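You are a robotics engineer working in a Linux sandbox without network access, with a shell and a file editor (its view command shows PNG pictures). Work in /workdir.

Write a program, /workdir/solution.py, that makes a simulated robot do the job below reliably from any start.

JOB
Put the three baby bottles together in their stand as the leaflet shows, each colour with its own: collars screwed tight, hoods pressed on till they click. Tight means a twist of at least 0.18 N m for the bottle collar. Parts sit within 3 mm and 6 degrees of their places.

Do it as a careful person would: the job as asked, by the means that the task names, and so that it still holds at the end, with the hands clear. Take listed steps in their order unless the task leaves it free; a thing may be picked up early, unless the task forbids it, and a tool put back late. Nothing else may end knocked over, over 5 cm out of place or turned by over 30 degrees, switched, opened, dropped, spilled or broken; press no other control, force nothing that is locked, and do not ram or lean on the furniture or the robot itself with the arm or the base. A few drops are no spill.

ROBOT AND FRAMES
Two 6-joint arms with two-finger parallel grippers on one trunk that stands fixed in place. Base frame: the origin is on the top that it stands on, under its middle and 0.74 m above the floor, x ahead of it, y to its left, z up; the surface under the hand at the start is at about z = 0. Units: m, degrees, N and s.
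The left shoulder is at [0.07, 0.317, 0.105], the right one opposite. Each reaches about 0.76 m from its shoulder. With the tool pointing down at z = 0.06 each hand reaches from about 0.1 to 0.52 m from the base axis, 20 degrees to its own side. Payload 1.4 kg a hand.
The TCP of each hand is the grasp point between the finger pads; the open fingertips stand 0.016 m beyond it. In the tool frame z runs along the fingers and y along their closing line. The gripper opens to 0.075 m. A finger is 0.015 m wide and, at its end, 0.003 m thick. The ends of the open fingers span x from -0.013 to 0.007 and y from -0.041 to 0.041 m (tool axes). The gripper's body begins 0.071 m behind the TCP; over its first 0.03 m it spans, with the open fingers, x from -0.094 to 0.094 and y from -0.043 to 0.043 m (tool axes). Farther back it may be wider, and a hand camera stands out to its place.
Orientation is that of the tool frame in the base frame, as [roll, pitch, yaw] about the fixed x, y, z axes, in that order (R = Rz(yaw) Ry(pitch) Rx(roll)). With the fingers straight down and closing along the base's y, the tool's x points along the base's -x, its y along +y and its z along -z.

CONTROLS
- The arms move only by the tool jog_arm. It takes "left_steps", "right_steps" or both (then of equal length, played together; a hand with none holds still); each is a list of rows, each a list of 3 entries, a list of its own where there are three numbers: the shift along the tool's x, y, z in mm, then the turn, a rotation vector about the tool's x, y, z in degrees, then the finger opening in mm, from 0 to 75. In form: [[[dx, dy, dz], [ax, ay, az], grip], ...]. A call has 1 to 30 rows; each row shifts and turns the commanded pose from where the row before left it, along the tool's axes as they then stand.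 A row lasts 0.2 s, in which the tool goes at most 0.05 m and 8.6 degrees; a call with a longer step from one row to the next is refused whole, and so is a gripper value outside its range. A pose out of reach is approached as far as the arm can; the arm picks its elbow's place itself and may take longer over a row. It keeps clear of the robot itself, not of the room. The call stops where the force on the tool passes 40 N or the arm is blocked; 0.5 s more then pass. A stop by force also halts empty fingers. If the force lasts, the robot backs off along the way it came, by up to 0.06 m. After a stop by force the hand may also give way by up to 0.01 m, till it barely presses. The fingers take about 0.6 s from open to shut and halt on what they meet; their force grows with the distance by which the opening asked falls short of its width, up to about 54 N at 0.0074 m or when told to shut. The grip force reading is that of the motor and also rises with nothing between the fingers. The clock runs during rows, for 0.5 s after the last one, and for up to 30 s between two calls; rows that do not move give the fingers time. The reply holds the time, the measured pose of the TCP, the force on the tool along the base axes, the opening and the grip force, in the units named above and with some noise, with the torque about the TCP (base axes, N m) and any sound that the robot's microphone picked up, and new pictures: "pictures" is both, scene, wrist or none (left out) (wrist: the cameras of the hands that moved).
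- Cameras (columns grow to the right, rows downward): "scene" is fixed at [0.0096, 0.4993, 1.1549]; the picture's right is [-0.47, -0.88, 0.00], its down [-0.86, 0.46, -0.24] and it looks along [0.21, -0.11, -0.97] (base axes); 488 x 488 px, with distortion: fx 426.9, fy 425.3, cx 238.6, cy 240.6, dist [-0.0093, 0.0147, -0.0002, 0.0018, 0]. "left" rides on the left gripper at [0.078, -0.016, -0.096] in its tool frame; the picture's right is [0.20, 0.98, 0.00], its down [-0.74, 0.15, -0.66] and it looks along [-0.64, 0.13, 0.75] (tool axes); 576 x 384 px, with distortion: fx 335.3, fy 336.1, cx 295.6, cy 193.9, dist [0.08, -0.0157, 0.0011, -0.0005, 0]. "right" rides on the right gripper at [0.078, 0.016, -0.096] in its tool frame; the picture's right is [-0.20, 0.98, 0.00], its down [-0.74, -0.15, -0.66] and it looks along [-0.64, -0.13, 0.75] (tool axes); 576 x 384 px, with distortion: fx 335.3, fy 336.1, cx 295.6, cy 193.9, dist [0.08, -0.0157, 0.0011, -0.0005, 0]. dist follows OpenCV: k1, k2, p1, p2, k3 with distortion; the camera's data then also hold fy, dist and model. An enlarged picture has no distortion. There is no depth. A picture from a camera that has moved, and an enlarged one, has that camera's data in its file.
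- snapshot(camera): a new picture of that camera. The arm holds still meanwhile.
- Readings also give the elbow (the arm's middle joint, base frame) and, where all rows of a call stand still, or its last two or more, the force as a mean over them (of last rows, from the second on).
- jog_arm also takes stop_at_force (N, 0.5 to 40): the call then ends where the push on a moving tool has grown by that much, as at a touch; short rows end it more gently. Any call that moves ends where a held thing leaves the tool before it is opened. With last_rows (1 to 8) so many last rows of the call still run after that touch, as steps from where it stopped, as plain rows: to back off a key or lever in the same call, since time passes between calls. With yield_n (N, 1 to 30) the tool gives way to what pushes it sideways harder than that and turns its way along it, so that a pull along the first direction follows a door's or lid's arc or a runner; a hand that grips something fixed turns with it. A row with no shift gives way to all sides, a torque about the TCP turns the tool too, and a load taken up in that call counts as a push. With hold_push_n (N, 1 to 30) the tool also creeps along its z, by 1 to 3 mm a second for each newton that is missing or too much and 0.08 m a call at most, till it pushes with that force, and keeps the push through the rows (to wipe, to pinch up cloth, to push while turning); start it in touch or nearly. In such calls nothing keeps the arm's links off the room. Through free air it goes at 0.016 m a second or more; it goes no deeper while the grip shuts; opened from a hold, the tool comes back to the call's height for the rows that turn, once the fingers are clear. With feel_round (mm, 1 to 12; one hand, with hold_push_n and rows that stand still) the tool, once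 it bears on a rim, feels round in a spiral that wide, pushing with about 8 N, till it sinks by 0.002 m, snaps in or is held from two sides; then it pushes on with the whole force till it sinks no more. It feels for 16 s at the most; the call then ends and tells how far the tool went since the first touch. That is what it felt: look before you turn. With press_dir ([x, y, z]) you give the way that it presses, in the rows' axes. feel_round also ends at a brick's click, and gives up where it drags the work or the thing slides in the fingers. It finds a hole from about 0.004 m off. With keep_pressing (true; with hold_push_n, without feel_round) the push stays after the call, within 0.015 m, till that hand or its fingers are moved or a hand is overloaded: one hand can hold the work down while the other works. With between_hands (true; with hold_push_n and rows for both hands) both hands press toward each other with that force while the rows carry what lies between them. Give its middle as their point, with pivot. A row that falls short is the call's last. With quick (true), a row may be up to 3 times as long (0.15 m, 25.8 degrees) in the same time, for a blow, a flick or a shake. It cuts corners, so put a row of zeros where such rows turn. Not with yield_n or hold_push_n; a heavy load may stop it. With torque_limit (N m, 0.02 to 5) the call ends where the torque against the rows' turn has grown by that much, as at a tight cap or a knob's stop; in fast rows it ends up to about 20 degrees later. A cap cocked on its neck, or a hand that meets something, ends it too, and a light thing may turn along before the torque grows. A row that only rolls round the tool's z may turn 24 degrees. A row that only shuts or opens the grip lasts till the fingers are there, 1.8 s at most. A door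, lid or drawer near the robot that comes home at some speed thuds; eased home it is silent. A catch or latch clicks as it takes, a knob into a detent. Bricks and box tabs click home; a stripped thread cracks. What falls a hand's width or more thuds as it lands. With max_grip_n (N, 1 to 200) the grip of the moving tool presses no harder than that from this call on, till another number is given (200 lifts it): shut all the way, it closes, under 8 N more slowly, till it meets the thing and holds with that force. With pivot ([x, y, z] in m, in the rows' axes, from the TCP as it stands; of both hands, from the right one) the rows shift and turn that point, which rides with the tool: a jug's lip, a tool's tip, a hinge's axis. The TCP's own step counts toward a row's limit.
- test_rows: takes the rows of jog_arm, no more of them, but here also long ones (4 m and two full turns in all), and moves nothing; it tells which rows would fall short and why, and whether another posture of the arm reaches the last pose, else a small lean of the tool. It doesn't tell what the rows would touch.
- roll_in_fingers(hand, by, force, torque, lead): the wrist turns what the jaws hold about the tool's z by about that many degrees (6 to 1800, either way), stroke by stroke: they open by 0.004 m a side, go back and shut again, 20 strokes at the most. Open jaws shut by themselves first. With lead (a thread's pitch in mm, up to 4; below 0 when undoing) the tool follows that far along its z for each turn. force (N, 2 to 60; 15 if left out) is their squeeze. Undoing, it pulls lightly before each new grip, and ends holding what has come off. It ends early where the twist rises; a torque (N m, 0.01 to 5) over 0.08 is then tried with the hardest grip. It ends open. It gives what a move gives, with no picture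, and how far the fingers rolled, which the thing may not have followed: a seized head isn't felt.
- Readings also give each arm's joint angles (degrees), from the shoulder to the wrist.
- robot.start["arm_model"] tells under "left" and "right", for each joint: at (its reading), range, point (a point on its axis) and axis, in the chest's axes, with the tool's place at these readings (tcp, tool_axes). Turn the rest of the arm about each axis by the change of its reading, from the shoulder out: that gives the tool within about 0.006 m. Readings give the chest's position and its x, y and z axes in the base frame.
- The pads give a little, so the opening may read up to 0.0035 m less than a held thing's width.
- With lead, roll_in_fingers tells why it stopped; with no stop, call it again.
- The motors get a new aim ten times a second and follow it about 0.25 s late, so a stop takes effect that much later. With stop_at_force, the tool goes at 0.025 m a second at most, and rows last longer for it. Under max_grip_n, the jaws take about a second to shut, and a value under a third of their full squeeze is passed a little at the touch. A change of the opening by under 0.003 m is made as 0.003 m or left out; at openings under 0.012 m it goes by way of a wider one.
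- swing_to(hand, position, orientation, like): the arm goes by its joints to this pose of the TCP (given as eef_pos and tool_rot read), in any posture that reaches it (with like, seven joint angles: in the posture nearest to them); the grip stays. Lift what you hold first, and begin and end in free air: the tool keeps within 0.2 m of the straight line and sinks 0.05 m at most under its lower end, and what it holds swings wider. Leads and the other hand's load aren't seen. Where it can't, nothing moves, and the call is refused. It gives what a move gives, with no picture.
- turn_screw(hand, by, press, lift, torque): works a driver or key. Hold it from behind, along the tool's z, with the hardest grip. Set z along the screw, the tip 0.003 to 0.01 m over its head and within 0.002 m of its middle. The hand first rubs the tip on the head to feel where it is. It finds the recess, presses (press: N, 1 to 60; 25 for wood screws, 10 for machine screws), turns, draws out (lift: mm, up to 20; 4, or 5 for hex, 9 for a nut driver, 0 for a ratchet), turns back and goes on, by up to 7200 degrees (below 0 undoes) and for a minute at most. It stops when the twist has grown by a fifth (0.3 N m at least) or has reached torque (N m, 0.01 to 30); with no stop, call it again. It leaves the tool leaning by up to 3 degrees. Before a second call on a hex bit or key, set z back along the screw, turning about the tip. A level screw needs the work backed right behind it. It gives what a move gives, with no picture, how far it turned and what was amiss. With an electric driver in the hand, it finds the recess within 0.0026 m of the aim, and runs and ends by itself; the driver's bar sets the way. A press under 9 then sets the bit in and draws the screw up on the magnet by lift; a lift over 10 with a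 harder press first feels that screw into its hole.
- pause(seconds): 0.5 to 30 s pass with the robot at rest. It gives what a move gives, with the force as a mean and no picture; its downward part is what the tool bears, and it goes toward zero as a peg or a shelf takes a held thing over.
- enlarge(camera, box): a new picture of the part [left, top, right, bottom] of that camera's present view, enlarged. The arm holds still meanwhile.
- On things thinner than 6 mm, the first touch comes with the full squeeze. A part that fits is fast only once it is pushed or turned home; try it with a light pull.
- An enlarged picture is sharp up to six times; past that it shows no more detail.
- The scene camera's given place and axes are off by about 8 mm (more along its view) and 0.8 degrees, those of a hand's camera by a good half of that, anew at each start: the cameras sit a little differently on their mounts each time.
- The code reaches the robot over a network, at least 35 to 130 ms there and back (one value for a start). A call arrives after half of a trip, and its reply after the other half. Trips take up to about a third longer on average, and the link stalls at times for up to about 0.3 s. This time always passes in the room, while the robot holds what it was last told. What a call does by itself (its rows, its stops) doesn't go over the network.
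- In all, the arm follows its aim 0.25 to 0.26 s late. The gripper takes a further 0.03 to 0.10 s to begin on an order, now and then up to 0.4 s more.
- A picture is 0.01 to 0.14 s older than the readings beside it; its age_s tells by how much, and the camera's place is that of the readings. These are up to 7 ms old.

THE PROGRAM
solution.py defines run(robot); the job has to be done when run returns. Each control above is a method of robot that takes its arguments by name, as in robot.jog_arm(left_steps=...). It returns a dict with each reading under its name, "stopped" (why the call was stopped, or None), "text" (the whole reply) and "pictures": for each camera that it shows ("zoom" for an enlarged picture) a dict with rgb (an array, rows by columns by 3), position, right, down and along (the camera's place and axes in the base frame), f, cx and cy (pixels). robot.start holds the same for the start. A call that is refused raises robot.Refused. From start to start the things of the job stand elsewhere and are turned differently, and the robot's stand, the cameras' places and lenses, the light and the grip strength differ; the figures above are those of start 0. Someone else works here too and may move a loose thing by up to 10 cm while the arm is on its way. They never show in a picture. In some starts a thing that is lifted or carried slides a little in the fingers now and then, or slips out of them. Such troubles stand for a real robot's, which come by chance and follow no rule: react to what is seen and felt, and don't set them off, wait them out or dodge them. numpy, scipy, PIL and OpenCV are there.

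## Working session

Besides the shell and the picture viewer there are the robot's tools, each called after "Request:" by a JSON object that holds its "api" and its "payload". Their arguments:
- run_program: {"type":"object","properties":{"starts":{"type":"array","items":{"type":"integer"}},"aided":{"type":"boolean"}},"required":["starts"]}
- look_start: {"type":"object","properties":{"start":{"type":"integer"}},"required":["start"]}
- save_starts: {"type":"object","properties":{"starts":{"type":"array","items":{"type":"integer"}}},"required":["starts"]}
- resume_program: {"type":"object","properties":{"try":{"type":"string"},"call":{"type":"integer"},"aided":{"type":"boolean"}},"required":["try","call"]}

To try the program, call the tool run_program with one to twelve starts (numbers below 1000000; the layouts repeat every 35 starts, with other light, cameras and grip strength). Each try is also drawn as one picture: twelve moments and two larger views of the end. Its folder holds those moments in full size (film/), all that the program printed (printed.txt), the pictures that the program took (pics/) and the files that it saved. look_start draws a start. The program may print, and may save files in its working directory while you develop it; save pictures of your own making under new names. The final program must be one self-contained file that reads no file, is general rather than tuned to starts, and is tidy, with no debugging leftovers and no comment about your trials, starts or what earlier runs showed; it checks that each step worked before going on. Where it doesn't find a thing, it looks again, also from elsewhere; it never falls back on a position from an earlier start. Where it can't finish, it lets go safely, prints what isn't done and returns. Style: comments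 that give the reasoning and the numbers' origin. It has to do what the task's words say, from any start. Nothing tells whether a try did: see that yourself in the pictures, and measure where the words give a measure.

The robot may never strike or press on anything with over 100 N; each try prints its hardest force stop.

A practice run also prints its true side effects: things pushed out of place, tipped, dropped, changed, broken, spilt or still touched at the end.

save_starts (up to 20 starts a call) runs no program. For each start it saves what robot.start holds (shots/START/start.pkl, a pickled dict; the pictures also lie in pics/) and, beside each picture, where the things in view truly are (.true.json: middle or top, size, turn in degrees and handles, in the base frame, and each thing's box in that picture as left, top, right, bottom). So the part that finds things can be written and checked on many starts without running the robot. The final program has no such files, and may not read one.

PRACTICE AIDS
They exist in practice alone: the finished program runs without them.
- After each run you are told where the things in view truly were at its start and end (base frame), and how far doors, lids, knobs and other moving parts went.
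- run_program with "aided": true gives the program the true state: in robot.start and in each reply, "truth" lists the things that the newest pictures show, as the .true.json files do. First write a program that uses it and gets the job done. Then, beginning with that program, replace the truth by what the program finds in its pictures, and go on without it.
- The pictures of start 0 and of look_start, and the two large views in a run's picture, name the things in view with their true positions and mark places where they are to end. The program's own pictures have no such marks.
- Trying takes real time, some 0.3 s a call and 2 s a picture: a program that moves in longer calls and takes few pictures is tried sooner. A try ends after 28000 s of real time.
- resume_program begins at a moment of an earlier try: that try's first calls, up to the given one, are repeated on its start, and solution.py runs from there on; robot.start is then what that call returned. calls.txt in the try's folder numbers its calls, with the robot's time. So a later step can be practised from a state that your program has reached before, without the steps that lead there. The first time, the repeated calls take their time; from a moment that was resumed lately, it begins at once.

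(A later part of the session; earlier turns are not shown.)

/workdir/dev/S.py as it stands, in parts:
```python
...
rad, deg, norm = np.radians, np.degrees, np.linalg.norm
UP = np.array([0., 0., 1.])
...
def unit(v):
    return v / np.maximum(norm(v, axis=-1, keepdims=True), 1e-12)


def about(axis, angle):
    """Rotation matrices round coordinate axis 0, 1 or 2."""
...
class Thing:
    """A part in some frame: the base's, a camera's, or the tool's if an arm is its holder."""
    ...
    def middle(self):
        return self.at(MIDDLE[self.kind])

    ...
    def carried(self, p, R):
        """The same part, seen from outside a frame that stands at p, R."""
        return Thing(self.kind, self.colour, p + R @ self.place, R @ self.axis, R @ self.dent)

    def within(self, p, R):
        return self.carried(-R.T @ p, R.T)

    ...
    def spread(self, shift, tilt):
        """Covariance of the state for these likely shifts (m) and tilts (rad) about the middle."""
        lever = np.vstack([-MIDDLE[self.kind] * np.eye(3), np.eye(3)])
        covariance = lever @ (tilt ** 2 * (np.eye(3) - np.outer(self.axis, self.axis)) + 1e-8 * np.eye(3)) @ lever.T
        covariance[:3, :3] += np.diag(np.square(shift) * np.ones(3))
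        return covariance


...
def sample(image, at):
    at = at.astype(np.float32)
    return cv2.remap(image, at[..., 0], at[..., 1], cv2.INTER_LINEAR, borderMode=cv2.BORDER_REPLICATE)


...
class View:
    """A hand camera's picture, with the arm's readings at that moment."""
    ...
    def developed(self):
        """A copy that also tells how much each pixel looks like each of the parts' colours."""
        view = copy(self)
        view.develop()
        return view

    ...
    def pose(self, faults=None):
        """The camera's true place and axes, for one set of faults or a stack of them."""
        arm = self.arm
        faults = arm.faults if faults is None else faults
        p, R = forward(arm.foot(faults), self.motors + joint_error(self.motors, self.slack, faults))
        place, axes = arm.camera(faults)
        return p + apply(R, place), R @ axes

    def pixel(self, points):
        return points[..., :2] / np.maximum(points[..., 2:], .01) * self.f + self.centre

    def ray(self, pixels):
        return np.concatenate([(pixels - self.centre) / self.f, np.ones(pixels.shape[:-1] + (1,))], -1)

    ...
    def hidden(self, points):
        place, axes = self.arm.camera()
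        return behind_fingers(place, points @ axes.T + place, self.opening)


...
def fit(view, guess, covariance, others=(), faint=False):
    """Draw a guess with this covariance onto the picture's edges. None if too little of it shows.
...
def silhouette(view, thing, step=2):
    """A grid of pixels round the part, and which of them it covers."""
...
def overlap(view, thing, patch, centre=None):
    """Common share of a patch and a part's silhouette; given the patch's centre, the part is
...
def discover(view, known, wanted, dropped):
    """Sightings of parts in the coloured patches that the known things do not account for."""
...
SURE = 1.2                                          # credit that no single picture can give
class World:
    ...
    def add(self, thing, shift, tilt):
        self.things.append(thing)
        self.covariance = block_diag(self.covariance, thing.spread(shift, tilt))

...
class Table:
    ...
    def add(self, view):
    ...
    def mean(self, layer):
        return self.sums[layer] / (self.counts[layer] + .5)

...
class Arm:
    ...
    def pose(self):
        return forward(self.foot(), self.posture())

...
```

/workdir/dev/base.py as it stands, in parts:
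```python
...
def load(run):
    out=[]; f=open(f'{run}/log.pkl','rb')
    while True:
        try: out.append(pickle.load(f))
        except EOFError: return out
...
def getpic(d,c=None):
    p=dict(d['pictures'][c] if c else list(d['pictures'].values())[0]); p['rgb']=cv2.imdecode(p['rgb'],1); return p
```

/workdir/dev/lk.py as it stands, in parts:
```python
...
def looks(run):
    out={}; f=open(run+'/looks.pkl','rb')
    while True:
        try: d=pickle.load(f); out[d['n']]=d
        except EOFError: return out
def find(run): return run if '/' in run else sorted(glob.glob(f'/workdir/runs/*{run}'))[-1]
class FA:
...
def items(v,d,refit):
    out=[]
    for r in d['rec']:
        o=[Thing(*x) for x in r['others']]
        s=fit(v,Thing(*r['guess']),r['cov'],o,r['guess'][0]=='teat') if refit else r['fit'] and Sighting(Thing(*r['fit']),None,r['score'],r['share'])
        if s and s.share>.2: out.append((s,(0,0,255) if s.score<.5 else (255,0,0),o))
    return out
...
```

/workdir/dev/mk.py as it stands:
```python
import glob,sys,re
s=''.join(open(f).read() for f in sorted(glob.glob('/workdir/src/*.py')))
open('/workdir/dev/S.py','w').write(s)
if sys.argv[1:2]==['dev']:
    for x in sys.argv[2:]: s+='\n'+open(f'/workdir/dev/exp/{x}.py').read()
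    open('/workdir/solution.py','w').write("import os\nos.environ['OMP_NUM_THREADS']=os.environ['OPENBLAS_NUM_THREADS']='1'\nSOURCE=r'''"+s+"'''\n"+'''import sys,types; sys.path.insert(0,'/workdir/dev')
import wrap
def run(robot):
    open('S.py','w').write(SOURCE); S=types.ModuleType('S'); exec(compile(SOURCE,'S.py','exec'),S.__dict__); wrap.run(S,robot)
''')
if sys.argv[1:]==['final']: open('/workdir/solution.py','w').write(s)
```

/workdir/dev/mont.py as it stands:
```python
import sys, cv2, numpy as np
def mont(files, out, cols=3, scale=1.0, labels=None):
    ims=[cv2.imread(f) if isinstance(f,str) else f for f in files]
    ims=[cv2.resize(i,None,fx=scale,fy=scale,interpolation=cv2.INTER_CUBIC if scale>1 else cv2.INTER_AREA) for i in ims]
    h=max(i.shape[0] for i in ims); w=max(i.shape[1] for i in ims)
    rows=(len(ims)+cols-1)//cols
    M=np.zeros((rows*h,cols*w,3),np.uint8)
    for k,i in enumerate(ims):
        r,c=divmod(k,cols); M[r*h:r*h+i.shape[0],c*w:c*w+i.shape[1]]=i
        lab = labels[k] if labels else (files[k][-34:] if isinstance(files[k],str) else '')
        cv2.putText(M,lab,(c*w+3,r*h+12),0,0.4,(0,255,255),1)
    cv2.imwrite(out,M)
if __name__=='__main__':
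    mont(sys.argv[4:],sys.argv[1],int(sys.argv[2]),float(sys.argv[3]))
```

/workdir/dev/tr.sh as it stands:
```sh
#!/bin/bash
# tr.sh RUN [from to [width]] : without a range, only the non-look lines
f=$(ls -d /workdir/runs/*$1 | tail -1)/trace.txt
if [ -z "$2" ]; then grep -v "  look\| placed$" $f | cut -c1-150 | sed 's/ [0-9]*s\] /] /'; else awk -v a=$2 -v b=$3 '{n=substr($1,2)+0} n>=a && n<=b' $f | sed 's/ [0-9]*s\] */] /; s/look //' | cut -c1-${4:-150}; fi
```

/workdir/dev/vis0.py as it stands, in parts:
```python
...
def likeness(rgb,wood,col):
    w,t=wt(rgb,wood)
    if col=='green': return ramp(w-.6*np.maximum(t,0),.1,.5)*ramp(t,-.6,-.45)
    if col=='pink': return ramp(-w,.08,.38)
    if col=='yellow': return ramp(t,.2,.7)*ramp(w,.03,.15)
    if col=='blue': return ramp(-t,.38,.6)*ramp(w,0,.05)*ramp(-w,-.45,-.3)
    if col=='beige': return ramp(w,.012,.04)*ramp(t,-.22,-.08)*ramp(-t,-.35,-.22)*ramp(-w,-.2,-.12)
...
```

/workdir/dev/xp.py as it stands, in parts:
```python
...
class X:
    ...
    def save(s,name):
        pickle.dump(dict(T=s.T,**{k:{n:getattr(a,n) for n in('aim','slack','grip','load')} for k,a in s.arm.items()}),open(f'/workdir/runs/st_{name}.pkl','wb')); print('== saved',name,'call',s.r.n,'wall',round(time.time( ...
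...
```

View /workdir/v/a.png

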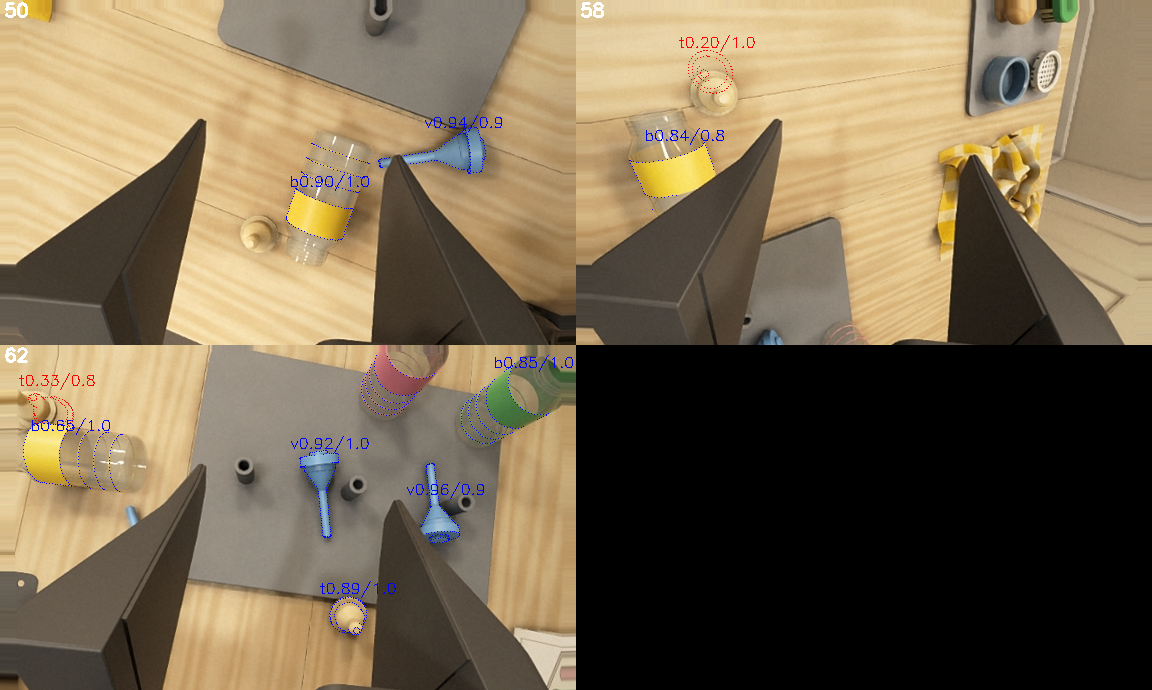

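```bash
cd /workdir && dev/tr.sh 030_start148 60 741 400 | grep "[+-]beige teat" | sed 's/ [gpy][rbch][0-9]*\/[0-9]*[!?]*//g; s/ bv[0-9]*\/[0-9]*[!?]*//g' | cut -c1-160 | head -40; sed -n 175,381p src/20_sight.py
```

```text
[62] l  survey bt89/10 bt33/8! -beige teat
[74] l  survey +beige teat[ 0.04  0.57 -0.02]
[76] l  survey bt27/10! -beige teat
[92] l  survey bt87/5 bt75/10 +beige teat[0.61 0.22 0.01]
[96] l  survey bt87/4 bt48/10! -beige teat
[243] l  inspect<find +beige teat[ 0.05  0.56 -0.  ] +yellow bottle[0.11 0.5  0.03] -yellow bottle
[245] l  inspect<find bt87/10 bt85/10 bt41/7! -beige teat
[738] l  find  +beige teat[0.06 0.56 0.01]
    rim = (hit[0] != hit[1]) & front & (sorts == RIM)
    crease = hit.all(0) & front & (reach.min(0) < depth + .004) & (sorts == RIM)
    crease &= ((faces[piece[0]] * faces[piece[1]]).sum(1) < .8) | (reach.max(0) > depth + .01)
    sorts[crease] = CREASE
    whole = lengths[rim].sum() + 1e-9
    if thing.kind == "bottle":                      # end on, hardly anything of it shows
        whole /= max(ramp(np.hypot(*unit(eye - MIDDLE["bottle"] * UP)[:2]), .2, .5), .01)
    keep = (rim | crease | (sorts == LINE) & ~hit.any(0)) & view.covers(pixels) & (depth > .02)
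    keep[keep] = ~view.hidden(points[keep])
    for other in others:
        if keep.any() and angle_between(unit(other.middle()), unit(thing.middle())) < (
                .075 / norm(other.middle()) + .065 / norm(thing.middle())):
            at = np.nonzero(keep)[0]
            beyond = cast(other, view.ray(pixels[at] + 3 * normals[at]))[0]
            keep[at] = cast(other, view.ray(pixels[at] - 2 * normals[at]), COVER)[0] > depth[at] - .002
            if other.colour == thing.colour:
                sorts[at[np.isfinite(beyond) & (sorts[at] == RIM)]] = CREASE
    return Edges(points[keep], pixels[keep], normals[keep], lengths[keep], sorts[keep], lengths[rim & keep].sum() / whole)


def edge_evidence(view, edges, colour, span, faint):
    """Along each edge point's normal: where the picture has edges, and how well they suit."""
    steps = np.arange(-span - 3, span + 3.1, .5)
    across, sorts = edges.normals[:, None, ::-1] * [1, -1], edges.sorts[:, None]
    at = edges.pixels[:, None] + steps[:, None] * edges.normals[:, None]

    def profile(image):
        return (sample(image, at - 1.5 * across) + sample(image, at) + sample(image, at + 1.5 * across)) / 3

    rgb, like = profile(view.image), profile(view.likeness[colour])
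    change = norm(rgb[:, 7:-5] - rgb[:, 5:-7], axis=2)
    contrast = change / (rgb[:, 6:-6].mean(2) + 25)
    inside, outside = like[:, 1:-11], like[:, 11:-1]
    # A teat's edge against wood has a third of the contrast of the coloured parts' edges.
    sharp = np.minimum(contrast / (.06 if colour == "beige" else .18), 1) * .8 + .2 * np.minimum(2 * contrast, 1)
    suits = np.where(sorts == RIM, np.maximum(inside - outside, np.maximum(.1 * inside, .45 * faint)) * sharp,
                     .6 * np.maximum(np.minimum(inside, outside), .6 * faint) * np.minimum(contrast / .2, 1))
    if (sorts == LINE).any():
        ink = profile(.6 * view.deep + .4 * view.cold if colour == "yellow" else view.cold) * (-1 if colour == "pink" else 1)
        ridge = ink[:, 6:-6] - np.maximum(ink[:, 1:-11], ink[:, 11:-1])
        suits, change = np.where(sorts == LINE, .8 * ramp(ridge, .01, .08), suits), np.where(sorts == LINE, ink[:, 6:-6], change)
    before, here, after = change[:, :-2], change[:, 1:-1], change[:, 2:]
    between = .25 * np.clip((before - after) / np.minimum(before - 2 * here + after, -1e-9), -1, 1)
    return steps[7:-7] + between, suits[:, 1:-1] * ((here >= after) & (here > before))


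def edge_rates(view, edges, thing):
    """How far each edge point moves along its normal per change of the thing's state."""
    points, normals = edges.points, edges.normals
    pull = np.c_[normals, -(normals * points[:, :2]).sum(1) / points[:, 2]] * view.f / points[:, 2:]
    return np.c_[pull, np.cross(np.cross(points - thing.place, pull), thing.axis)]


def best_shift(view, edges, colour, reach, faint):
    """The shift in the picture that puts the most of the part's colour just inside its rim."""
    rim = np.nonzero(edges.sorts == RIM)[0][::2]
    step = max(1.5, reach / 12)
    grid = np.stack(np.meshgrid(*2 * [np.arange(-12, 13) * step]), -1).reshape(-1, 1, 2)
    grid = grid[norm(grid[:, 0], axis=1) <= reach]

    def sides(image, wide):
        return [sample(image, edges.pixels[rim] + grid + way * wide * edges.normals[rim]) for way in (-1, 1)]

    gain = sum(np.subtract(*sides(view.likeness[colour], wide)) for wide in (1 + step / 2, 2 + 1.5 * step))
    if faint:
        inside, outside = sides(view.image, .5 + step / 2)
        gain += 2 * ramp(norm(inside - outside, axis=2) / (inside.mean(2) + 25), .03, .15)
    return grid[np.argmax(gain @ edges.lengths[rim] * (1 - .3 * (norm(grid[:, 0], axis=1) / reach) ** 2)), 0]


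def fit(view, guess, covariance, others=(), faint=False):
    """Draw a guess with this covariance onto the picture's edges. None if too little of it shows.
    For a part whose tint is `faint`, any edge counts for something."""
    thing = guess.carried(np.zeros(3), np.eye(3))
    scale = view.f / max(thing.middle()[2], .03)
    belief = np.linalg.inv(4 * covariance + guess.spread(.003, rad(4)))
    for stage, span in enumerate((0, 7, 5, 3.5, 2.5)):
        edges = edges_of(view, thing, others)
        if (edges.sorts == RIM).sum() < 8:
            return None
        rates = edge_rates(view, edges, thing)
        if stage == 0:
            doubt = np.sqrt(np.einsum("ij,jk,ik->i", rates, covariance, rates)[edges.sorts == RIM].mean())
            thing.place += np.r_[best_shift(view, edges, thing.colour, np.clip(3 * doubt, 4, 50), faint) / scale, 0]
            continue
        span *= max(1, scale / 1800)
        offsets, suits = edge_evidence(view, edges, thing.colour, round(span), faint)
        change = np.zeros(6)
        # Each point is drawn to the edges near it, and "near" narrows from round to round.
        for near in span * np.array([.6, .4, .3, .22]):
            off = offsets - (rates @ change)[:, None]
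            pulls = suits * np.exp(-.5 * (off / near) ** 2)
            total = pulls.sum(1) + .15
            weights = np.minimum(edges.lengths, 4) / 12 / total / near ** 2      # one independent value in 12 px
            information = rates.T @ (rates * (weights * pulls.sum(1))[:, None]) + belief
            change = np.linalg.solve(information, rates.T @ (weights * (pulls * offsets).sum(1))
                                     + belief @ (guess.state() - thing.state()))
        thing.nudge(change)
    matched = (np.minimum(2 * suits, 1) * (abs(off) < 1 + .0003 * scale)).max(1)
    counts = edges.lengths * np.array([1, .15, .3])[edges.sorts]
    # The outlines and the lens are good to about 0.2 mm across the view and 0.6 % along it;
    # the width of squeezed rubber tells little of its distance.
    floor = thing.spread(.0002 + .25 / scale, rad(.8))
    floor[:3, :3] += np.outer(thing.middle(), thing.middle()) * (.006 + .03 * thing.dent.any()) ** 2
    floor[3:, 3:] += np.outer(thing.axis, thing.axis)
    return Sighting(thing, np.linalg.inv(information) + floor, matched @ counts / counts.sum(), edges.share)


def silhouette(view, thing, step=2):
    """A grid of pixels round the part, and which of them it covers."""
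    middle = thing.middle()
    reach = {"vent": .068, "teat": .033}.get(thing.kind, .042) * view.f * norm(middle) / middle[2] ** 2
    ticks = np.arange(-reach, reach, max(step, reach / 22))
    grid = view.pixel(middle) + np.stack(np.meshgrid(ticks, ticks), -1)
    return grid, np.isfinite(cast(thing, view.ray(grid.reshape(-1, 2)))[0]).reshape(grid.shape[:2])


def tilted(tilt, count):
    """Axes at this tilt (degrees), spread evenly all round."""
    return list(about(2, 2 * np.pi * np.arange(count) / count) @ about(1, rad(tilt)) @ UP)


def resting_axes(kind, dropped):
    """The ways in which a part may lie about: upright, with one side up on a board's edge, on its
    side, or on its head."""
    axes = [UP] + tilted(18, 6 * (kind in ("teat", "collar", "hood")))
    if kind in ("bottle", "vent") or dropped and kind != "ring":
        axes += tilted(LYING.get(kind, 90), 16)
    return axes + [-UP] * (dropped and kind in ("vent", "collar", "hood"))


def overlap(view, thing, patch, centre=None):
    """Common share of a patch and a part's silhouette; given the patch's centre, the part is
    first moved onto it."""
    grid, covered = silhouette(view, thing)
    size, area = covered.sum() * (grid[0, 1, 0] - grid[0, 0, 0]) ** 2, patch.sum()
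    if not .35 * size < area < 2.5 * size:
        return 0
    if centre is not None:
        shift = centre - grid[covered].mean(0)
        grid, thing.place = grid + shift, thing.place + np.r_[shift * thing.middle()[2] / view.f, 0]
    common = sample(patch, grid)[covered].mean() * size
    return common / (size + area - common)


def identify(view, patch, centre, colour, known, dropped):
    """The sighting that best accounts for a coloured patch, if any does."""
    (p, R), sightings = view.pose(), []
    ray = R @ view.ray(centre)
    spot = p - ray * p[2] / min(ray[2], -1e-3)
    for kind in KINDS[colour] if norm(spot - p) < .6 and -.1 < spot[0] < .8 else ():
        guesses = []
        for axis in resting_axes(kind, (colour, kind) in dropped):
            thing = Thing(kind, colour, np.zeros(3), axis)
            thing.place[2] = BOARD / 2 - thing.lowest()[2]
            thing.place += p + ray * (thing.middle()[2] - p[2]) / ray[2] - thing.middle()
            thing = thing.within(p, R)
            guesses.append((overlap(view, thing, patch, centre) + .1 * (axis[2] > .99), thing))
        for common, thing in sorted(guesses, key=lambda guess: -guess[0])[:4]:
            sighting = common > .35 and fit(view, thing, thing.spread(np.array([.003, .003, .012]), rad(8)), known)
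            if sighting and sighting.share > .6:
                sightings.append((sighting.score * np.sqrt(overlap(view, sighting.thing, patch)), sighting))
    merit, sighting = max(sightings, key=lambda pair: pair[0], default=(0, None))
    return sighting if merit > GOOD else None


def discover(view, known, wanted, dropped):
    """Sightings of parts in the coloured patches that the known things do not account for."""
    found = []
    for colour in sorted({colour for colour, _ in wanted}):
        # A teat's patch is ragged, and streaks in the wood are as pale as it, though narrow.
        smooth, narrow, levels = (2.5, 7, (.55, .28)) if colour == "beige" else (1, 2, (.5,))
        like = blur(view.likeness[colour], smooth) * ~view.fingers
        for level in levels:
            for thing in known + [sighting.thing for sighting in found]:
                if thing.colour == colour:
                    grid, covered = silhouette(view, thing)
                    for x, y in grid[covered]:
                        cv2.circle(like, (round(x), round(y)), int(grid[0, 1, 0] - grid[0, 0, 0]) + 3, 0, -1)
            patches = cv2.morphologyEx(np.uint8(like > level), cv2.MORPH_OPEN, np.ones((narrow, narrow)))
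            _, labels, boxes, centres = cv2.connectedComponentsWithStats(patches)
            sightings = [identify(view, np.float32(labels == i), centres[i], colour, known, dropped)
                         for i in np.nonzero(boxes[:, cv2.CC_STAT_AREA] > 150)[0] if i]
            found += [sighting for sighting in sightings if sighting and (colour, sighting.thing.kind) in wanted]
    return found


def mount_misfit(views):
    """The fingers are the one dark thing that stays put in all of an arm's pictures. Returns a
    function of the faults: how far (px) their modelled outline lies from that dark patch's."""
    view = views[0]
    grey = np.percentile([v.rgb.mean(2) for v in views], 70, axis=0).astype(np.float32)
    low, high = cv2.erode(grey, np.ones((7, 7))), cv2.dilate(grey, np.ones((7, 7)))
    dark = np.uint8(np.where(high > 1.7 * low, 2 * grey < low + high, grey < .55 * np.median(grey[:100])))
    dark = cv2.morphologyEx(dark, cv2.MORPH_CLOSE, np.ones((5, 5)))
    outside = blur(cv2.distanceTransform(1 - dark, cv2.DIST_L2, 0) - cv2.distanceTransform(dark, cv2.DIST_L2, 0), 1)
    z = np.r_[16, 16, np.arange(14, -40, -4)]
    x0, x1, y0, y1 = (np.interp(-z, -FINGER[:, 0], FINGER[:, i]) for i in (1, 2, 3, 4))
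    ridges = np.r_[np.c_[x0, y0, z], np.c_[x1, y1, z]] / 1000 + [0, view.opening / 2, 0]
    ridges = np.r_[ridges, ridges * [1, -1, 1]]

    def misfit(faults):
        place, axes = view.arm.camera(faults)
        pixels = view.pixel((ridges - place) @ axes)
        return map_coordinates(outside, pixels.T[::-1], order=1, mode="nearest") * ramp(GRIPPER_ROW - pixels[:, 1], 0, 20)

    return misfit
```

```bash
cd /workdir && sed -n 1,60p dev/lk.py; sed -n 1,135p src/20_sight.py
```

```text
"show looks of a run: lk.py RUN n1 n2 ... [-r refit] [-z zoom] [-c x0,y0,x1,y1]"
import sys,glob; sys.path.insert(0,'/workdir/dev')
from sv import *
def looks(run):
    out={}; f=open(run+'/looks.pkl','rb')
    while True:
        try: d=pickle.load(f); out[d['n']]=d
        except EOFError: return out
def find(run): return run if '/' in run else sorted(glob.glob(f'/workdir/runs/*{run}'))[-1]
class FA:
    foot=Arm.foot; camera=Arm.camera
def view_of(L,d):
    a=FA(); a.__dict__.update({k:d[k] for k in 'side faults mount wood motors slack opening'.split()})
    return View(a,getpic(L[d['n']][3],d['side'])).developed()
def items(v,d,refit):
    out=[]
    for r in d['rec']:
        o=[Thing(*x) for x in r['others']]
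        s=fit(v,Thing(*r['guess']),r['cov'],o,r['guess'][0]=='teat') if refit else r['fit'] and Sighting(Thing(*r['fit']),None,r['score'],r['share'])
        if s and s.share>.2: out.append((s,(0,0,255) if s.score<.5 else (255,0,0),o))
    return out
if __name__=='__main__':
    a=sys.argv[1:]; opt=lambda k,d: (a.pop(a.index(k)+1),a.remove(k))[0] if k in a else d
    z=int(opt('-z',1)); c=opt('-c',None); cols=int(opt('-n',2)); refit='-r' in a and not a.remove('-r'); raw='-p' in a and not a.remove('-p')
    run=find(a[0]); L=load(run); K=looks(run); ims=[]
    for n in map(int,a[1:]):
        n=max(k for k in K if k<=n); d=K[n]; v=view_of(L,d)
        for it in [items(v,d,refit)]+[[]]*raw:
            im=draw(v,it,z)
            if c: x0,y0,x1,y1=[z*int(x) for x in c.split(',')]; im=im[y0:y1,x0:x1].copy()
            else: im=im[:345*z]
            cv2.putText(im,str(n),(4,16),0,.6,(255,255,255),2); ims.append(im)
    cols=min(cols,len(ims)); ims+=[0*ims[0]]*(-len(ims)%cols)
    cv2.imwrite('/workdir/v/a.png',np.vstack([np.hstack(ims[i:i+cols]) for i in range(0,len(ims),cols)]))


# ------------------------------------------------------------------------------ pictures
# Colours are told by their tint, log(R/G) and log(B/G), taken against that of the wooden top, so
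# that neither the light nor a camera's cast matters. Of the tint's two parts, `cold` runs from
# pink to green and `deep` from blue over grey and wood to yellow.

GRIPPER_ROW = 335                                   # from this row on the hand sees its own body


def tint(rgb):
    light = np.log(rgb + 4)
    return light[..., [0, 2]] - light[..., 1:2]


def blur(image, width):
    return cv2.GaussianBlur(image.astype(np.float32), (0, 0), width)


def sample(image, at):
    at = at.astype(np.float32)
    return cv2.remap(image, at[..., 0], at[..., 1], cv2.INTER_LINEAR, borderMode=cv2.BORDER_REPLICATE)


def wood_tint(views):
    """The commonest of the brownish tints."""
    pixels = np.concatenate([blur(view.rgb, 1.5)[::3, ::3].reshape(-1, 3) for view in views])
    counts, reds, blues = np.histogram2d(*tint(pixels[pixels[:, 1] > 50]).T, 120, [[0, .6], [-.8, -.2]])
    i, j = np.unravel_index(blur(counts, 4).argmax(), counts.shape)
    return np.float32([reds[i] + .0025, blues[j] + .0025])


def undistorted(picture):
    """The picture as a plain pinhole camera would take it, and which of its pixels are real."""
    lens = np.array([[picture["f"], 0, picture["cx"]], [0, picture["fy"], picture["cy"]], [0, 0, 1]])
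    plain = lens.copy()
    plain[1, 1] = picture["f"]
    maps = cv2.initUndistortRectifyMap(lens, np.array(picture["dist"], float), None, plain,
                                       picture["rgb"].shape[1::-1], cv2.CV_32FC1)
    real = cv2.remap(np.ones(maps[0].shape, np.uint8), *maps, cv2.INTER_NEAREST)
    real[GRIPPER_ROW:] = 0
    return (cv2.remap(picture["rgb"], *maps, cv2.INTER_CUBIC, borderMode=cv2.BORDER_REPLICATE),
            cv2.erode(real, np.ones((7, 7)), borderValue=0))


class View:
    """A hand camera's picture, with the arm's readings at that moment."""

    def __init__(self, arm, picture):
        self.arm, self.motors, self.slack, self.opening = arm, arm.motors, arm.slack.copy(), arm.opening
        self.f, self.centre = picture["f"], np.array([picture["cx"], picture["cy"]])
        self.rgb, self.real = undistorted(picture)

    def developed(self):
        """A copy that also tells how much each pixel looks like each of the parts' colours."""
        view = copy(self)
        view.develop()
        return view

    def develop(self):
        self.image = blur(self.rgb, .7)
        red, blue = np.moveaxis(tint(self.image) - self.arm.wood, -1, 0)
        self.cold, self.deep = cold, deep = -.87 * red - .48 * blue, .48 * red - .87 * blue
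        self.fingers = self.finger_mask()
        lit = ramp(self.image.max(2), 18, 35)
        # A teat is only 0.02 to 0.05 colder than the wood and the boards, so their level is taken locally.
        smooth, level = blur(cold, 1.8), np.zeros((96, 144), np.float32)
        small, usable = smooth[::4, ::4], ((self.image[..., 1] > 50) & ~self.fingers)[::4, ::4]
        for band in (.03, .02, .012, .012):
            plain = usable & (small - level < band) & (level - small < .02 + band / 3)
            level = blur(small * plain, 8) / (blur(plain, 8) + 1e-3)
        above = smooth - cv2.resize(level, cold.shape[::-1])
        self.likeness = {name: (lit * like).astype(np.float32) for name, like in {
            "green": ramp(cold - .6 * np.maximum(deep, 0), .1, .45) * ramp(deep, -.6, -.45),
            "pink": ramp(-cold, .08, .32),
            "yellow": ramp(deep, .2, .6) * ramp(cold, .03, .15),
            "blue": ramp(-deep, .38, .58) * ramp(cold, 0, .05) * ramp(-cold, -.45, -.3),
            "beige": ramp(above, .005, .024) * ramp(-above, -.14, -.09) * ramp(deep, -.24, -.14)
            * ramp(-deep, -.4, -.28)}.items()}

    def finger_mask(self):
        place, axes = self.arm.camera()
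        mask = np.zeros_like(self.real)
        for flip in ([1, 1, 1], [1, -1, 1]):
            for piece in FINGER_PIECES:
                corners = self.pixel(((piece.points + [0, self.opening / 2, 0]) * flip - place) @ axes)
                cv2.fillConvexPoly(mask, cv2.convexHull(corners.round().astype(np.int32)), 1)
        return cv2.dilate(mask, np.ones((7, 7))) >= self.real

    def pose(self, faults=None):
        """The camera's true place and axes, for one set of faults or a stack of them."""
        arm = self.arm
        faults = arm.faults if faults is None else faults
        p, R = forward(arm.foot(faults), self.motors + joint_error(self.motors, self.slack, faults))
        place, axes = arm.camera(faults)
        return p + apply(R, place), R @ axes

    def pixel(self, points):
        return points[..., :2] / np.maximum(points[..., 2:], .01) * self.f + self.centre

    def ray(self, pixels):
        return np.concatenate([(pixels - self.centre) / self.f, np.ones(pixels.shape[:-1] + (1,))], -1)

    def covers(self, pixels):
        return sample(self.real, pixels[None])[0] > 0

    def hidden(self, points):
        place, axes = self.arm.camera()
        return behind_fingers(place, points @ axes.T + place, self.opening)


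# ------------------------------------------------------------------------------ fitting a part to a picture
# Here things are given in the camera's frame. A part's edges are of three sorts: its RIM against
# the background, a CREASE between two of its faces, and a printed LINE.

RIM, CREASE, LINE = range(3)
GOOD = .5                                           # share of edges that must match; true fits get 0.7 to 1
Edges = namedtuple("Edges", "points pixels normals lengths sorts share")
Sighting = namedtuple("Sighting", "thing covariance score share")


def cast(thing, rays, outlines=OUTLINE):
    """Depth at which each ray meets the part's skin from outside (inf if not), and which piece of it."""
    inward = np.linalg.inv(thing.axes())
    (ox, oy, oz), (dx, dy, dz) = -inward @ thing.place, inward @ rays.T
    outline = np.array(outlines[thing.kind])[..., None] / 1000
    (r0, h0), (r1, h1) = outline[:-1].swapaxes(0, 1), outline[1:].swapaxes(0, 1)
    h1 = np.where(h0 == h1, h0 + 1e-5, h1)          # a flat face is a very blunt cone
    slope = (r1 - r0) / (h1 - h0)
    apex = r0 + slope * (oz - h0)
    a, b = dx * dx + dy * dy - (slope * dz) ** 2, ox * dx + oy * dy - apex * slope * dz
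    with np.errstate(all="ignore"):
        t = (-b - np.sign(h1 - h0) * np.sqrt(b * b - a * (ox * ox + oy * oy - apex * apex))) / a
        h = oz + t * dz
        t = np.where(((h - h0) * (h - h1) <= 0) & (t > 0), t, np.inf)
```

```bash
cd /workdir && cat > /tmp/s1.py <<'E'
import sys; sys.path.insert(0,'/workdir/dev')
from lk import *
run=find('030_start148'); L=load(run); K=looks(run); X=np.array([.06,.56,.012]); ims=[]
for n in sorted(K):
    if not 446<=n<=740: continue
    d=K[n]; a=FA(); a.__dict__.update({k:d[k] for k in 'side faults mount wood motors slack opening'.split()})
    v=View(a,getpic(L[n][3],d['side'])); p,R=v.pose(); x=(X-p)@R
    if x[2]<.05: continue
    px=v.pixel(x)
    if 0<px[0]<576 and 0<px[1]<335:
        v=v.developed(); hid=v.fingers[int(px[1]),int(px[0])]; print(n,px.round(),round(norm(x),2),hid)
        if not hid:
            c=cv2.getRectSubPix(v.rgb,(110,110),tuple(map(float,px))); l=cv2.getRectSubPix(v.likeness['beige'],(110,110),tuple(map(float,px)))
            ims.append(np.vstack([c[...,::-1],np.uint8(255*l)[...,None].repeat(3,2)]))
cv2.imwrite('/workdir/v/a.png',cv2.resize(np.hstack(ims[:8]),None,fx=1.5,fy=1.5))
E
python3 /tmp/s1.py
```

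```text
458 [242. 103.] 0.32 False
466 [224. 258.] 0.37 False
484 [222.   9.] 0.29 False
498 [318. 231.] 0.38 False
517 [524. 126.] 0.36 False
523 [138. 126.] 0.37 False
535 [221.  12.] 0.3 False
543 [308. 241.] 0.4 False
560 [349. 188.] 0.6 False
564 [248. 276.] 0.72 False
582 [553.  96.] 0.34 False
590 [218.  10.] 0.3 False
598 [140. 127.] 0.36 False
606 [529. 125.] 0.36 False
618 [224. 259.] 0.37 False
628 [242.  99.] 0.32 False
639 [390. 234.] 0.35 True
653 [221.   8.] 0.3 True
661 [270. 250.] 0.35 False
677 [284. 211.] 0.41 False
687 [235.  96.] 0.32 False
702 [224. 261.] 0.37 False
714 [225.  15.] 0.3 False
724 [143. 126.] 0.37 False
738 [98. 64.] 0.29 False
740 [298.  87.] 0.31 False
```

View /workdir/v/a.png

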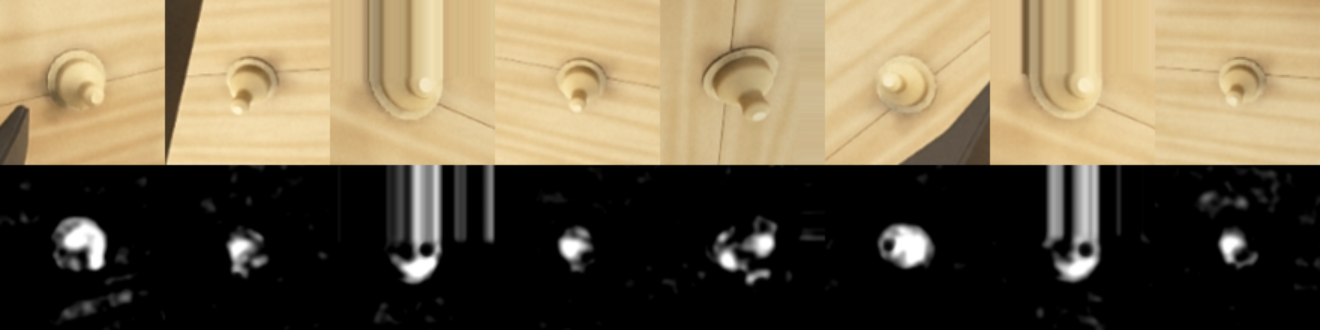

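```bash
cd /workdir && ls runs | awk -F_ '{print $1}' | uniq -c | tail -12 | tr '\n' ' '; df -h /workdir | tail -1; cat dev/sv.py | head -40; cat > dev/teat_make.py <<'E'
"collect looks with true teats"
import sys; sys.path.insert(0,'/workdir/dev')
from lk import *
out=[]; rng=np.random.default_rng(0)
for run in sorted(glob.glob('/workdir/runs/02[6789]_*')+glob.glob('/workdir/runs/030_*')):
    try: L=load(run); K=looks(run)
    except Exception: continue
    rows=[]
    for n,d in K.items():
        if not set(d['where'])&{'survey','find'} or 'truth' not in L[n][3]: continue
        a=FA(); a.__dict__.update({k:d[k] for k in 'side faults mount wood motors slack opening'.split()})
        if d['wood'] is None: continue
        v=View.__new__(View); v.arm,v.motors,v.slack,v.opening=a,a.motors,a.slack,a.opening; p,R=v.pose()
        pic=L[n][3]['pictures'][d['side']]; v.f,v.centre=pic['f'],np.array([pic['cx'],pic['cy']])
        T=[]
        for t in L[n][3]['truth']:
            if t['name']=='bottle teat':
                ax=about(2,rad(t['yaw']-90))@about(1,rad(t.get('tilt',0)))@UP; c=np.array(t['centre']); th=Thing('teat','beige',c-.0185*ax,ax)
                x=(th.middle()-p)@R; px=v.pixel(x)
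                clear=x[2]>.05 and 25<px[0]<551 and 25<px[1]<310 and norm(x)<.45 and not v.hidden(x+.02*np.array([[0,0,0],[1,0,0],[-1,0,0],[0,1,0],[0,-1,0]])).any()
                T.append((th.middle(),t.get('tilt',0),c[2],clear))
        wood=any(cl and (z<.0205 or tl>60) for _,tl,z,cl in T)
        rows.append((wood,dict(run=run[-12:],n=n,d={k:d[k] for k in 'side faults mount wood motors slack opening things'.split()},pic=pic,T=T)))
    w=[r for f,r in rows if f]; o=[r for f,r in rows if not f]
    out+=[w[i] for i in rng.permutation(len(w))[:14]]+[o[i] for i in rng.permutation(len(o))[:7]]
pickle.dump(out,open('/workdir/dev/exp/teats.pkl','wb')); print(len(out))
E
time python3 dev/teat_make.py
```

```text
      1 025       6 026      12 027      12 028      12 029      12 030       1 031       1 032       1 033       1 cache17.pkl      27 st       1 tb.pkl /dev/vda        252G   12G   70G  15% /
"offline survey harness"
import sys,os,glob,time,pickle; sys.path.insert(0,'/workdir/dev')
os.environ['OMP_NUM_THREADS']=os.environ['OPENBLAS_NUM_THREADS']='1'
import S
from S import *
from base import load,getpic
from mont import mont
cv2.setNumThreads(1)
np.set_printoptions(precision=2,suppress=True,linewidth=200)
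HALF=dict(bottle=.055,vent=.0415,teat=.0185,collar=.0135,hood=.0235,ring=.0115)
class Fake:
    def __init__(s,start): s.start=start
    def jog_arm(s,**k): return s.next
    def snapshot(s,camera): return {'pictures':{camera:s.pic}}
def views_of(run):
    L=load(run); rob=Fake(L[0][3]); arms={k:Arm(rob,k) for k in SIDES}; V={k:[] for k in SIDES}; P={k:[] for k in SIDES}; T={}
    for n,name,k,d in L:
        for t in d.get('truth',[]): T[(t['name'],tuple(t['centre']))]=t
        if name=='jog_arm':
            s='left' if 'left_steps' in k else 'right'; a=arms[s]; b=a.motors; a.read(d); a.slack=np.clip(a.slack-(a.motors-b)/rad(.2)*(abs(a.motors-b)>rad(1)),-1,1)
        if name=='snapshot' and k['camera']!='scene':
            a=arms[k['camera']]; rob.pic=getpic(d); p=a.snapshot(); V[a.side].append(View(a,p)); V[a.side][-1].n=n; P[a.side].append(p)
    for k in SIDES: arms[k].wood=wood_tint(V[k])
    return arms,V,truths(T.values())
def truths(T):
    out=[]
    for t in T:
        k=t['name'].split()[-1]; c=np.array(t['centre'])
        if k=='stand': out+=[('ring',c+.09*j*about(2,rad(t['yaw']))[:,0]+[0,0,.0035],0) for j in(-1,0,1)]
        elif k in HALF: out.append((k,c-[0,0,.0005*(k in('hood','collar','teat'))],t['tilt']))
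    return out
def match(T,t):
    c=t.at(HALF[t.kind]); o=[x for x in T if x[0]==t.kind]
    x=min(o,key=lambda x:norm(x[1]-c)); return c-x[1],deg(np.arccos(t.axis[2]))-x[2]
def draw(view,items,z=2):
    im=cv2.resize(view.rgb[...,::-1],None,fx=z,fy=z,interpolation=cv2.INTER_CUBIC)
    for s,col,*oth in items:
        e=edges_of(view,s.thing,oth[0] if oth else [])
        for u,k in zip(e.pixels,e.sorts): cv2.circle(im,tuple(np.round((u+.5)*z-.5).astype(int).tolist()),1 if z>1 and k==0 else 0,col,-1)
        u=view.pixel(s.thing.middle())*z; cv2.putText(im,f'{s.thing.kind[0]}{s.score:.2f}/{s.share:.1f}',(int(u[0])-30,int(u[1])-25*z),0,.5,col,1)
643
real	0m18.355s
user	0m14.808s
sys	0m2.766s
```

```bash
cd /workdir && cat > dev/teat_test.py <<'E'
import sys; sys.path.insert(0,'/workdir/dev')
from lk import *
from multiprocessing import Pool
D=pickle.load(open('/workdir/dev/exp/teats.pkl','rb'))
def view(r):
    a=FA(); a.__dict__.update(r['d']); return View(a,getpic({'pictures':{'c':r['pic']}})).developed()
def one(i):
    r=D[i]; v=view(r); p,R=v.pose()
    known=[Thing(*x).within(p,R) for x,h,s,c in r['d']['things'] if x[1]!='beige' and not h and c>SURE]; known=[k for k in known if k.middle()[2]>.03]
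    t=time.process_time(); F=discover(v,known,{('beige','teat')},{('beige','teat')} if any(tl>60 for _,tl,_,_ in r['T']) else set()); t=time.process_time()-t
    res=[]; used=set()
    for m,tl,z,cl in r['T']:
        x=(m-p)@R; best=None
        for k,s in enumerate(F):
            y=s.thing.middle()
            if norm(unit(x)-unit(y))*norm(x)<.015: best=(1000*(norm(y)-norm(x)),s.score,deg(np.arccos(s.thing.carried(p,R).axis[2]))-tl); used.add(k)
        if cl and z<.06: res.append((i,'side' if tl>60 else 'wood' if z<.0205 else 'board',best,v.pixel(x)))
    return res,[(i,s.score,v.pixel(s.thing.middle()),s.thing.carried(p,R).middle()) for k,s in enumerate(F) if k not in used],t
if __name__=='__main__':
    with Pool(2) as P: O=P.map(one,range(len(D)),8)
    res=[x for o in O for x in o[0]]; fp=[x for o in O for x in o[1]]
    for k in('board','wood','side'):
        r=[x for x in res if x[1]==k]; h=np.array([x[2] for x in r if x[2]]).reshape(-1,3)
        print(k,len(r),'found %.2f'%(len(h)/max(len(r),1)),'depth',np.percentile(h[:,0],[2,10,50,90,98]).round(),'score',np.percentile(h[:,1],[10,50]),'tilt err',np.percentile(abs(h[:,2]),[50,90]).round())
    print('false',len(fp),'of',len(D),'scores',np.percentile([f[1] for f in fp],[50,90,100]),'x<.45:',sum(f[3][0]<.45 for f in fp),'time %.3f'%np.mean([o[2] for o in O]))
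    pickle.dump((res,fp),open('/tmp/teat_res.pkl','wb'))
E
python3 dev/mk.py; time python3 dev/teat_test.py
```

```text
board 164 found 0.98 depth [-4. -1.  3.  9. 12.] score [0.8 0.9] tilt err [1. 5.]
wood 231 found 0.90 depth [-6. -4.  0. 10. 27.] score [0.75 0.86] tilt err [ 2. 17.]
side 36 found 0.92 depth [-6. -2.  2. 12. 14.] score [0.76 0.88] tilt err [2. 5.]
false 18 of 643 scores [0.62 0.68 0.91] x<.45: 2 time 0.277
real	1m42.677s
user	3m17.429s
sys	0m3.328s
```

```bash
cd /workdir && cat > dev/teat_show.py <<'E'
import sys; sys.path.insert(0,'/workdir/dev')
from teat_test import *
res,fp=pickle.load(open('/tmp/teat_res.pkl','rb'))
items=[(x[0],x[3]) for x in res if not x[2]] if sys.argv[1]=='miss' else [(f[0],f[2]) for f in fp]
print(Counter(D[i]['run'] for i,_ in items)); ims=[]
for i,px in items[:36]:
    v=view(D[i]); c=cv2.getRectSubPix(v.rgb,(90,90),tuple(map(float,px))); l=cv2.getRectSubPix(v.likeness['beige'],(90,90),tuple(map(float,px)))
    im=np.vstack([c[...,::-1],np.uint8(255*l)[...,None].repeat(3,2)]).copy(); cv2.putText(im,str(i),(2,175),0,.4,(0,255,255),1); ims.append(im)
ims+=[0*ims[0]]*(-len(ims)%12)
cv2.imwrite('/workdir/v/a.png',np.vstack([np.hstack(ims[i:i+12]) for i in range(0,len(ims),12)]))
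E
python3 dev/teat_show.py miss
```

```text
Counter({'030_start148': 10, 's/027_start8': 5, '/027_start13': 4, '030_start153': 4, '/029_start29': 2, '/026_start32': 1, '/028_start17': 1, '/028_start25': 1, '/028_start26': 1, '029_start135': 1, '/029_start28': 1})
```

View /workdir/v/a.png

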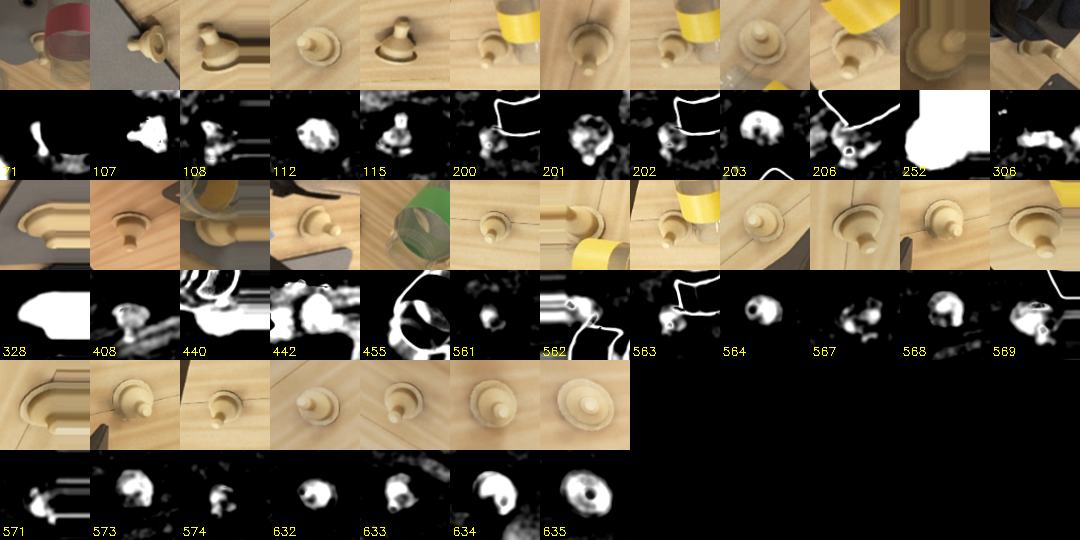

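```bash
cd /workdir && cp -r src /tmp/src_030 && python3 - <<'E'
import sys; sys.path.insert(0,'dev'); from ed import *
sub('20',"if not .35 * size < area < 2.5 * size:","if not .22 * size < area < 2.5 * size:")
sub('20',"""            sighting = common > .35 and fit(view, thing, thing.spread(np.array([.003, .003, .012]), rad(8)), known)
            if sighting and sighting.share > .6:
                sightings.append((sighting.score * np.sqrt(overlap(view, sighting.thing, patch)), sighting))
""","""            spread = thing.spread(np.array([.003, .003, .012]), rad(8))
            sighting = common > (.25 if faint else .35) and fit(view, thing, spread, known, faint)
            if sighting and sighting.share > .6:
                sightings.append((sighting.score * overlap(view, sighting.thing, patch) ** (.3 if faint else .5), sighting))
""")
sub('20',"""    spot = p - ray * p[2] / min(ray[2], -1e-3)
""","""    spot = p - ray * p[2] / min(ray[2], -1e-3)
    faint = colour == "beige"                       # on wood, only a teat's lit side has a tint of its own
""")
E
python3 dev/mk.py; time python3 dev/teat_test.py; python3 dev/teat_show.py false
```

```text
board 164 found 0.98 depth [-5. -3.  0.  4.  8.] score [0.82 0.91] tilt err [1. 3.]
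wood 231 found 0.97 depth [-7. -5. -2.  4. 10.] score [0.77 0.87] tilt err [ 1. 15.]
side 36 found 0.97 depth [-7. -3.  2. 12. 14.] score [0.75 0.9 ] tilt err [2. 8.]
false 236 of 643 scores [0.66 0.75 0.8 ] x<.45: 41 time 0.329
Counter({'s/027_start6': 13, '029_start121': 12, '030_start152': 11, '/026_start13': 10, '/027_start13': 10, '/027_start16': 9, '/026_start21': 7, '/027_start11': 7, 's/027_start4': 7, '029_start135': 7, '/029_start28': 7, '030_start147': 7, '030_start146': 6, '030_start151': 6, 's/026_start3': 5, '/028_start11': 5, '/028_start15': 5, '/028_start18': 5, '/028_start19': 5, '/029_start34': 5, '/028_start25': 4, '/028_start27': 4, '029_start109': 4, '029_start141': 4, '/029_start29': 4, '/029_start31': 4, '030_start148': 4, '030_start153': 4, 's/026_start2': 3, '/026_start32': 3, '/027_start10': 3, '/027_start15': 3, 's/027_start7': 3, '/028_start13': 3, '/028_start17': 3, '/028_start20': 3, '/028_start26': 3, '029_start110': 3, '/029_start33': 3, '030_start145': 3, '030_start149': 3, '030_start150': 3, '/026_start23': 2, '/027_start35': 2, '/028_start22': 2, '030_start142': 2, '030_start143': 2, '030_start144': 2, 's/027_start9': 1})
real	2m0.332s
user	3m49.915s
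sys	0m3.619s
```

View /workdir/v/a.png

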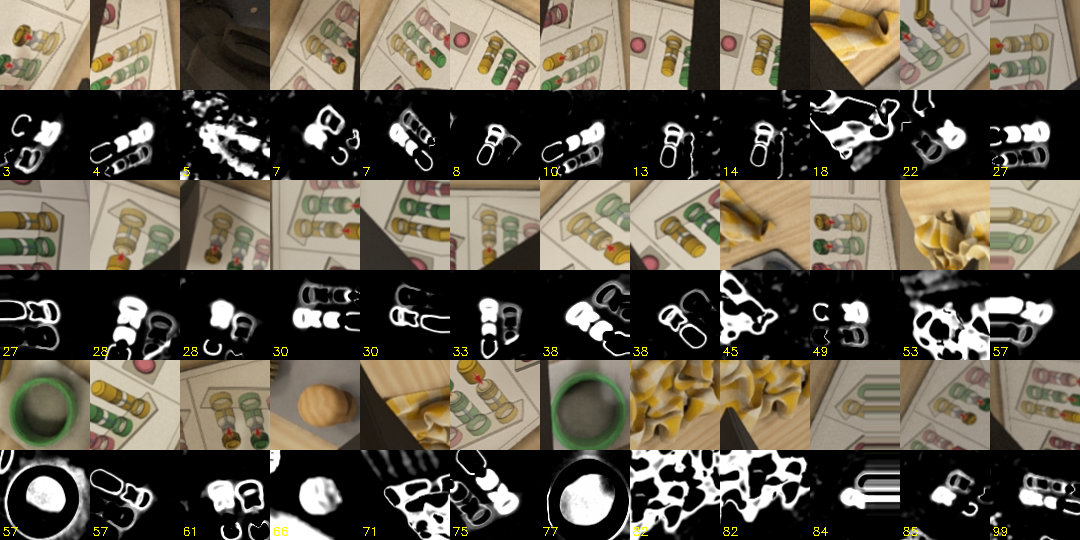

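```bash
cd /workdir && cat > /tmp/tf.py <<'E'
import sys; sys.path.insert(0,'/workdir/dev')
from teat_test import *
def two(i):
    r=D[i]; v=view(r); p,R=v.pose(); out=[]
    known=[Thing(*x).within(p,R) for x,h,s,c in r['d']['things'] if x[1]!='beige' and not h and c>SURE]; known=[k for k in known if k.middle()[2]>.03]
    idn=S.identify
    def id_(view,patch,*a):
        s=idn(view,patch,*a)
        if s: s.thing.ov=overlap(view,s.thing,patch)
        return s
    S.identify=id_
    F=discover(v,known,{('beige','teat')},{('beige','teat')} if any(tl>60 for _,tl,_,_ in r['T']) else set()); S.identify=idn
    for s in F:
        y=s.thing.middle(); true=any(norm(unit((m-p)@R)-unit(y))*norm(y)<.015 for m,*_ in r['T'])
        pl=fit(v,s.thing,s.covariance*1e-6,known); g,c=silhouette(v,s.thing)
        deep,cold,grey=sample(v.deep,g)[c],sample(v.cold,g)[c],sample(v.image.mean(2),g)[c]
        out.append((i,true,s.score,pl.score if pl else 0,s.thing.ov,np.mean((deep>-.2)&(deep<.35)&(abs(cold)<.1)),np.std(deep),np.std(cold),np.mean(deep),sample(v.likeness['beige'],g)[c].mean(),s.thing.carried(p,R).middle()[0],s.thing.carried(p,R).middle()[2]))
    return out
if __name__=='__main__':
    with Pool(2) as P: X=np.array([x for o in P.map(two,range(len(D)),8) for x in o])
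    np.save('/tmp/tf.npy',X); T=X[:,1]>0
    for j,nm in enumerate('faint plain ov pure sdeep scold mdeep like x z'.split(),2): print(nm,'true',np.percentile(X[T,j],[0,1,5,50,95,99,100]).round(3),'false',np.percentile(X[~T,j],[0,1,10,50,90,99,100]).round(3))
E
sed -i 's/precision=2/precision=3/' dev/sv.py; python3 /tmp/tf.py
```

```text
faint true [0.598 0.663 0.75  0.899 0.96  0.975 0.984] false [0.564 0.57  0.602 0.659 0.752 0.793 0.801]
plain true [0.24  0.421 0.588 0.864 0.939 0.961 0.982] false [0.241 0.251 0.332 0.456 0.567 0.634 0.676]
ov true [0.228 0.359 0.506 0.855 0.945 0.958 0.967] false [0.326 0.35  0.445 0.584 0.711 0.797 0.825]
pure true [0.494 0.799 0.945 1.    1.    1.    1.   ] false [0.397 0.431 0.566 0.749 0.931 0.994 1.   ]
sdeep true [0.029 0.032 0.036 0.056 0.099 0.173 0.298] false [0.019 0.026 0.093 0.115 0.277 0.438 0.477]
scold true [0.005 0.006 0.007 0.011 0.019 0.053 0.161] false [0.013 0.023 0.03  0.051 0.106 0.164 0.188]
mdeep true [-0.197 -0.097 -0.06  -0.004  0.078  0.105  0.172] false [-0.171 -0.147 -0.119 -0.065  0.172  0.36   0.397]
like true [0.316 0.445 0.601 0.914 0.968 0.979 0.989] false [0.315 0.378 0.452 0.634 0.783 0.869 0.95 ]
x true [0.007 0.008 0.049 0.331 0.545 0.55  0.556] false [-0.     0.07   0.322  0.595  0.631  0.655  0.694]
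z true [-0.004  0.003  0.006  0.014  0.02   0.024  0.03 ] false [-0.003  0.003  0.01   0.016  0.025  0.031  0.047]
```

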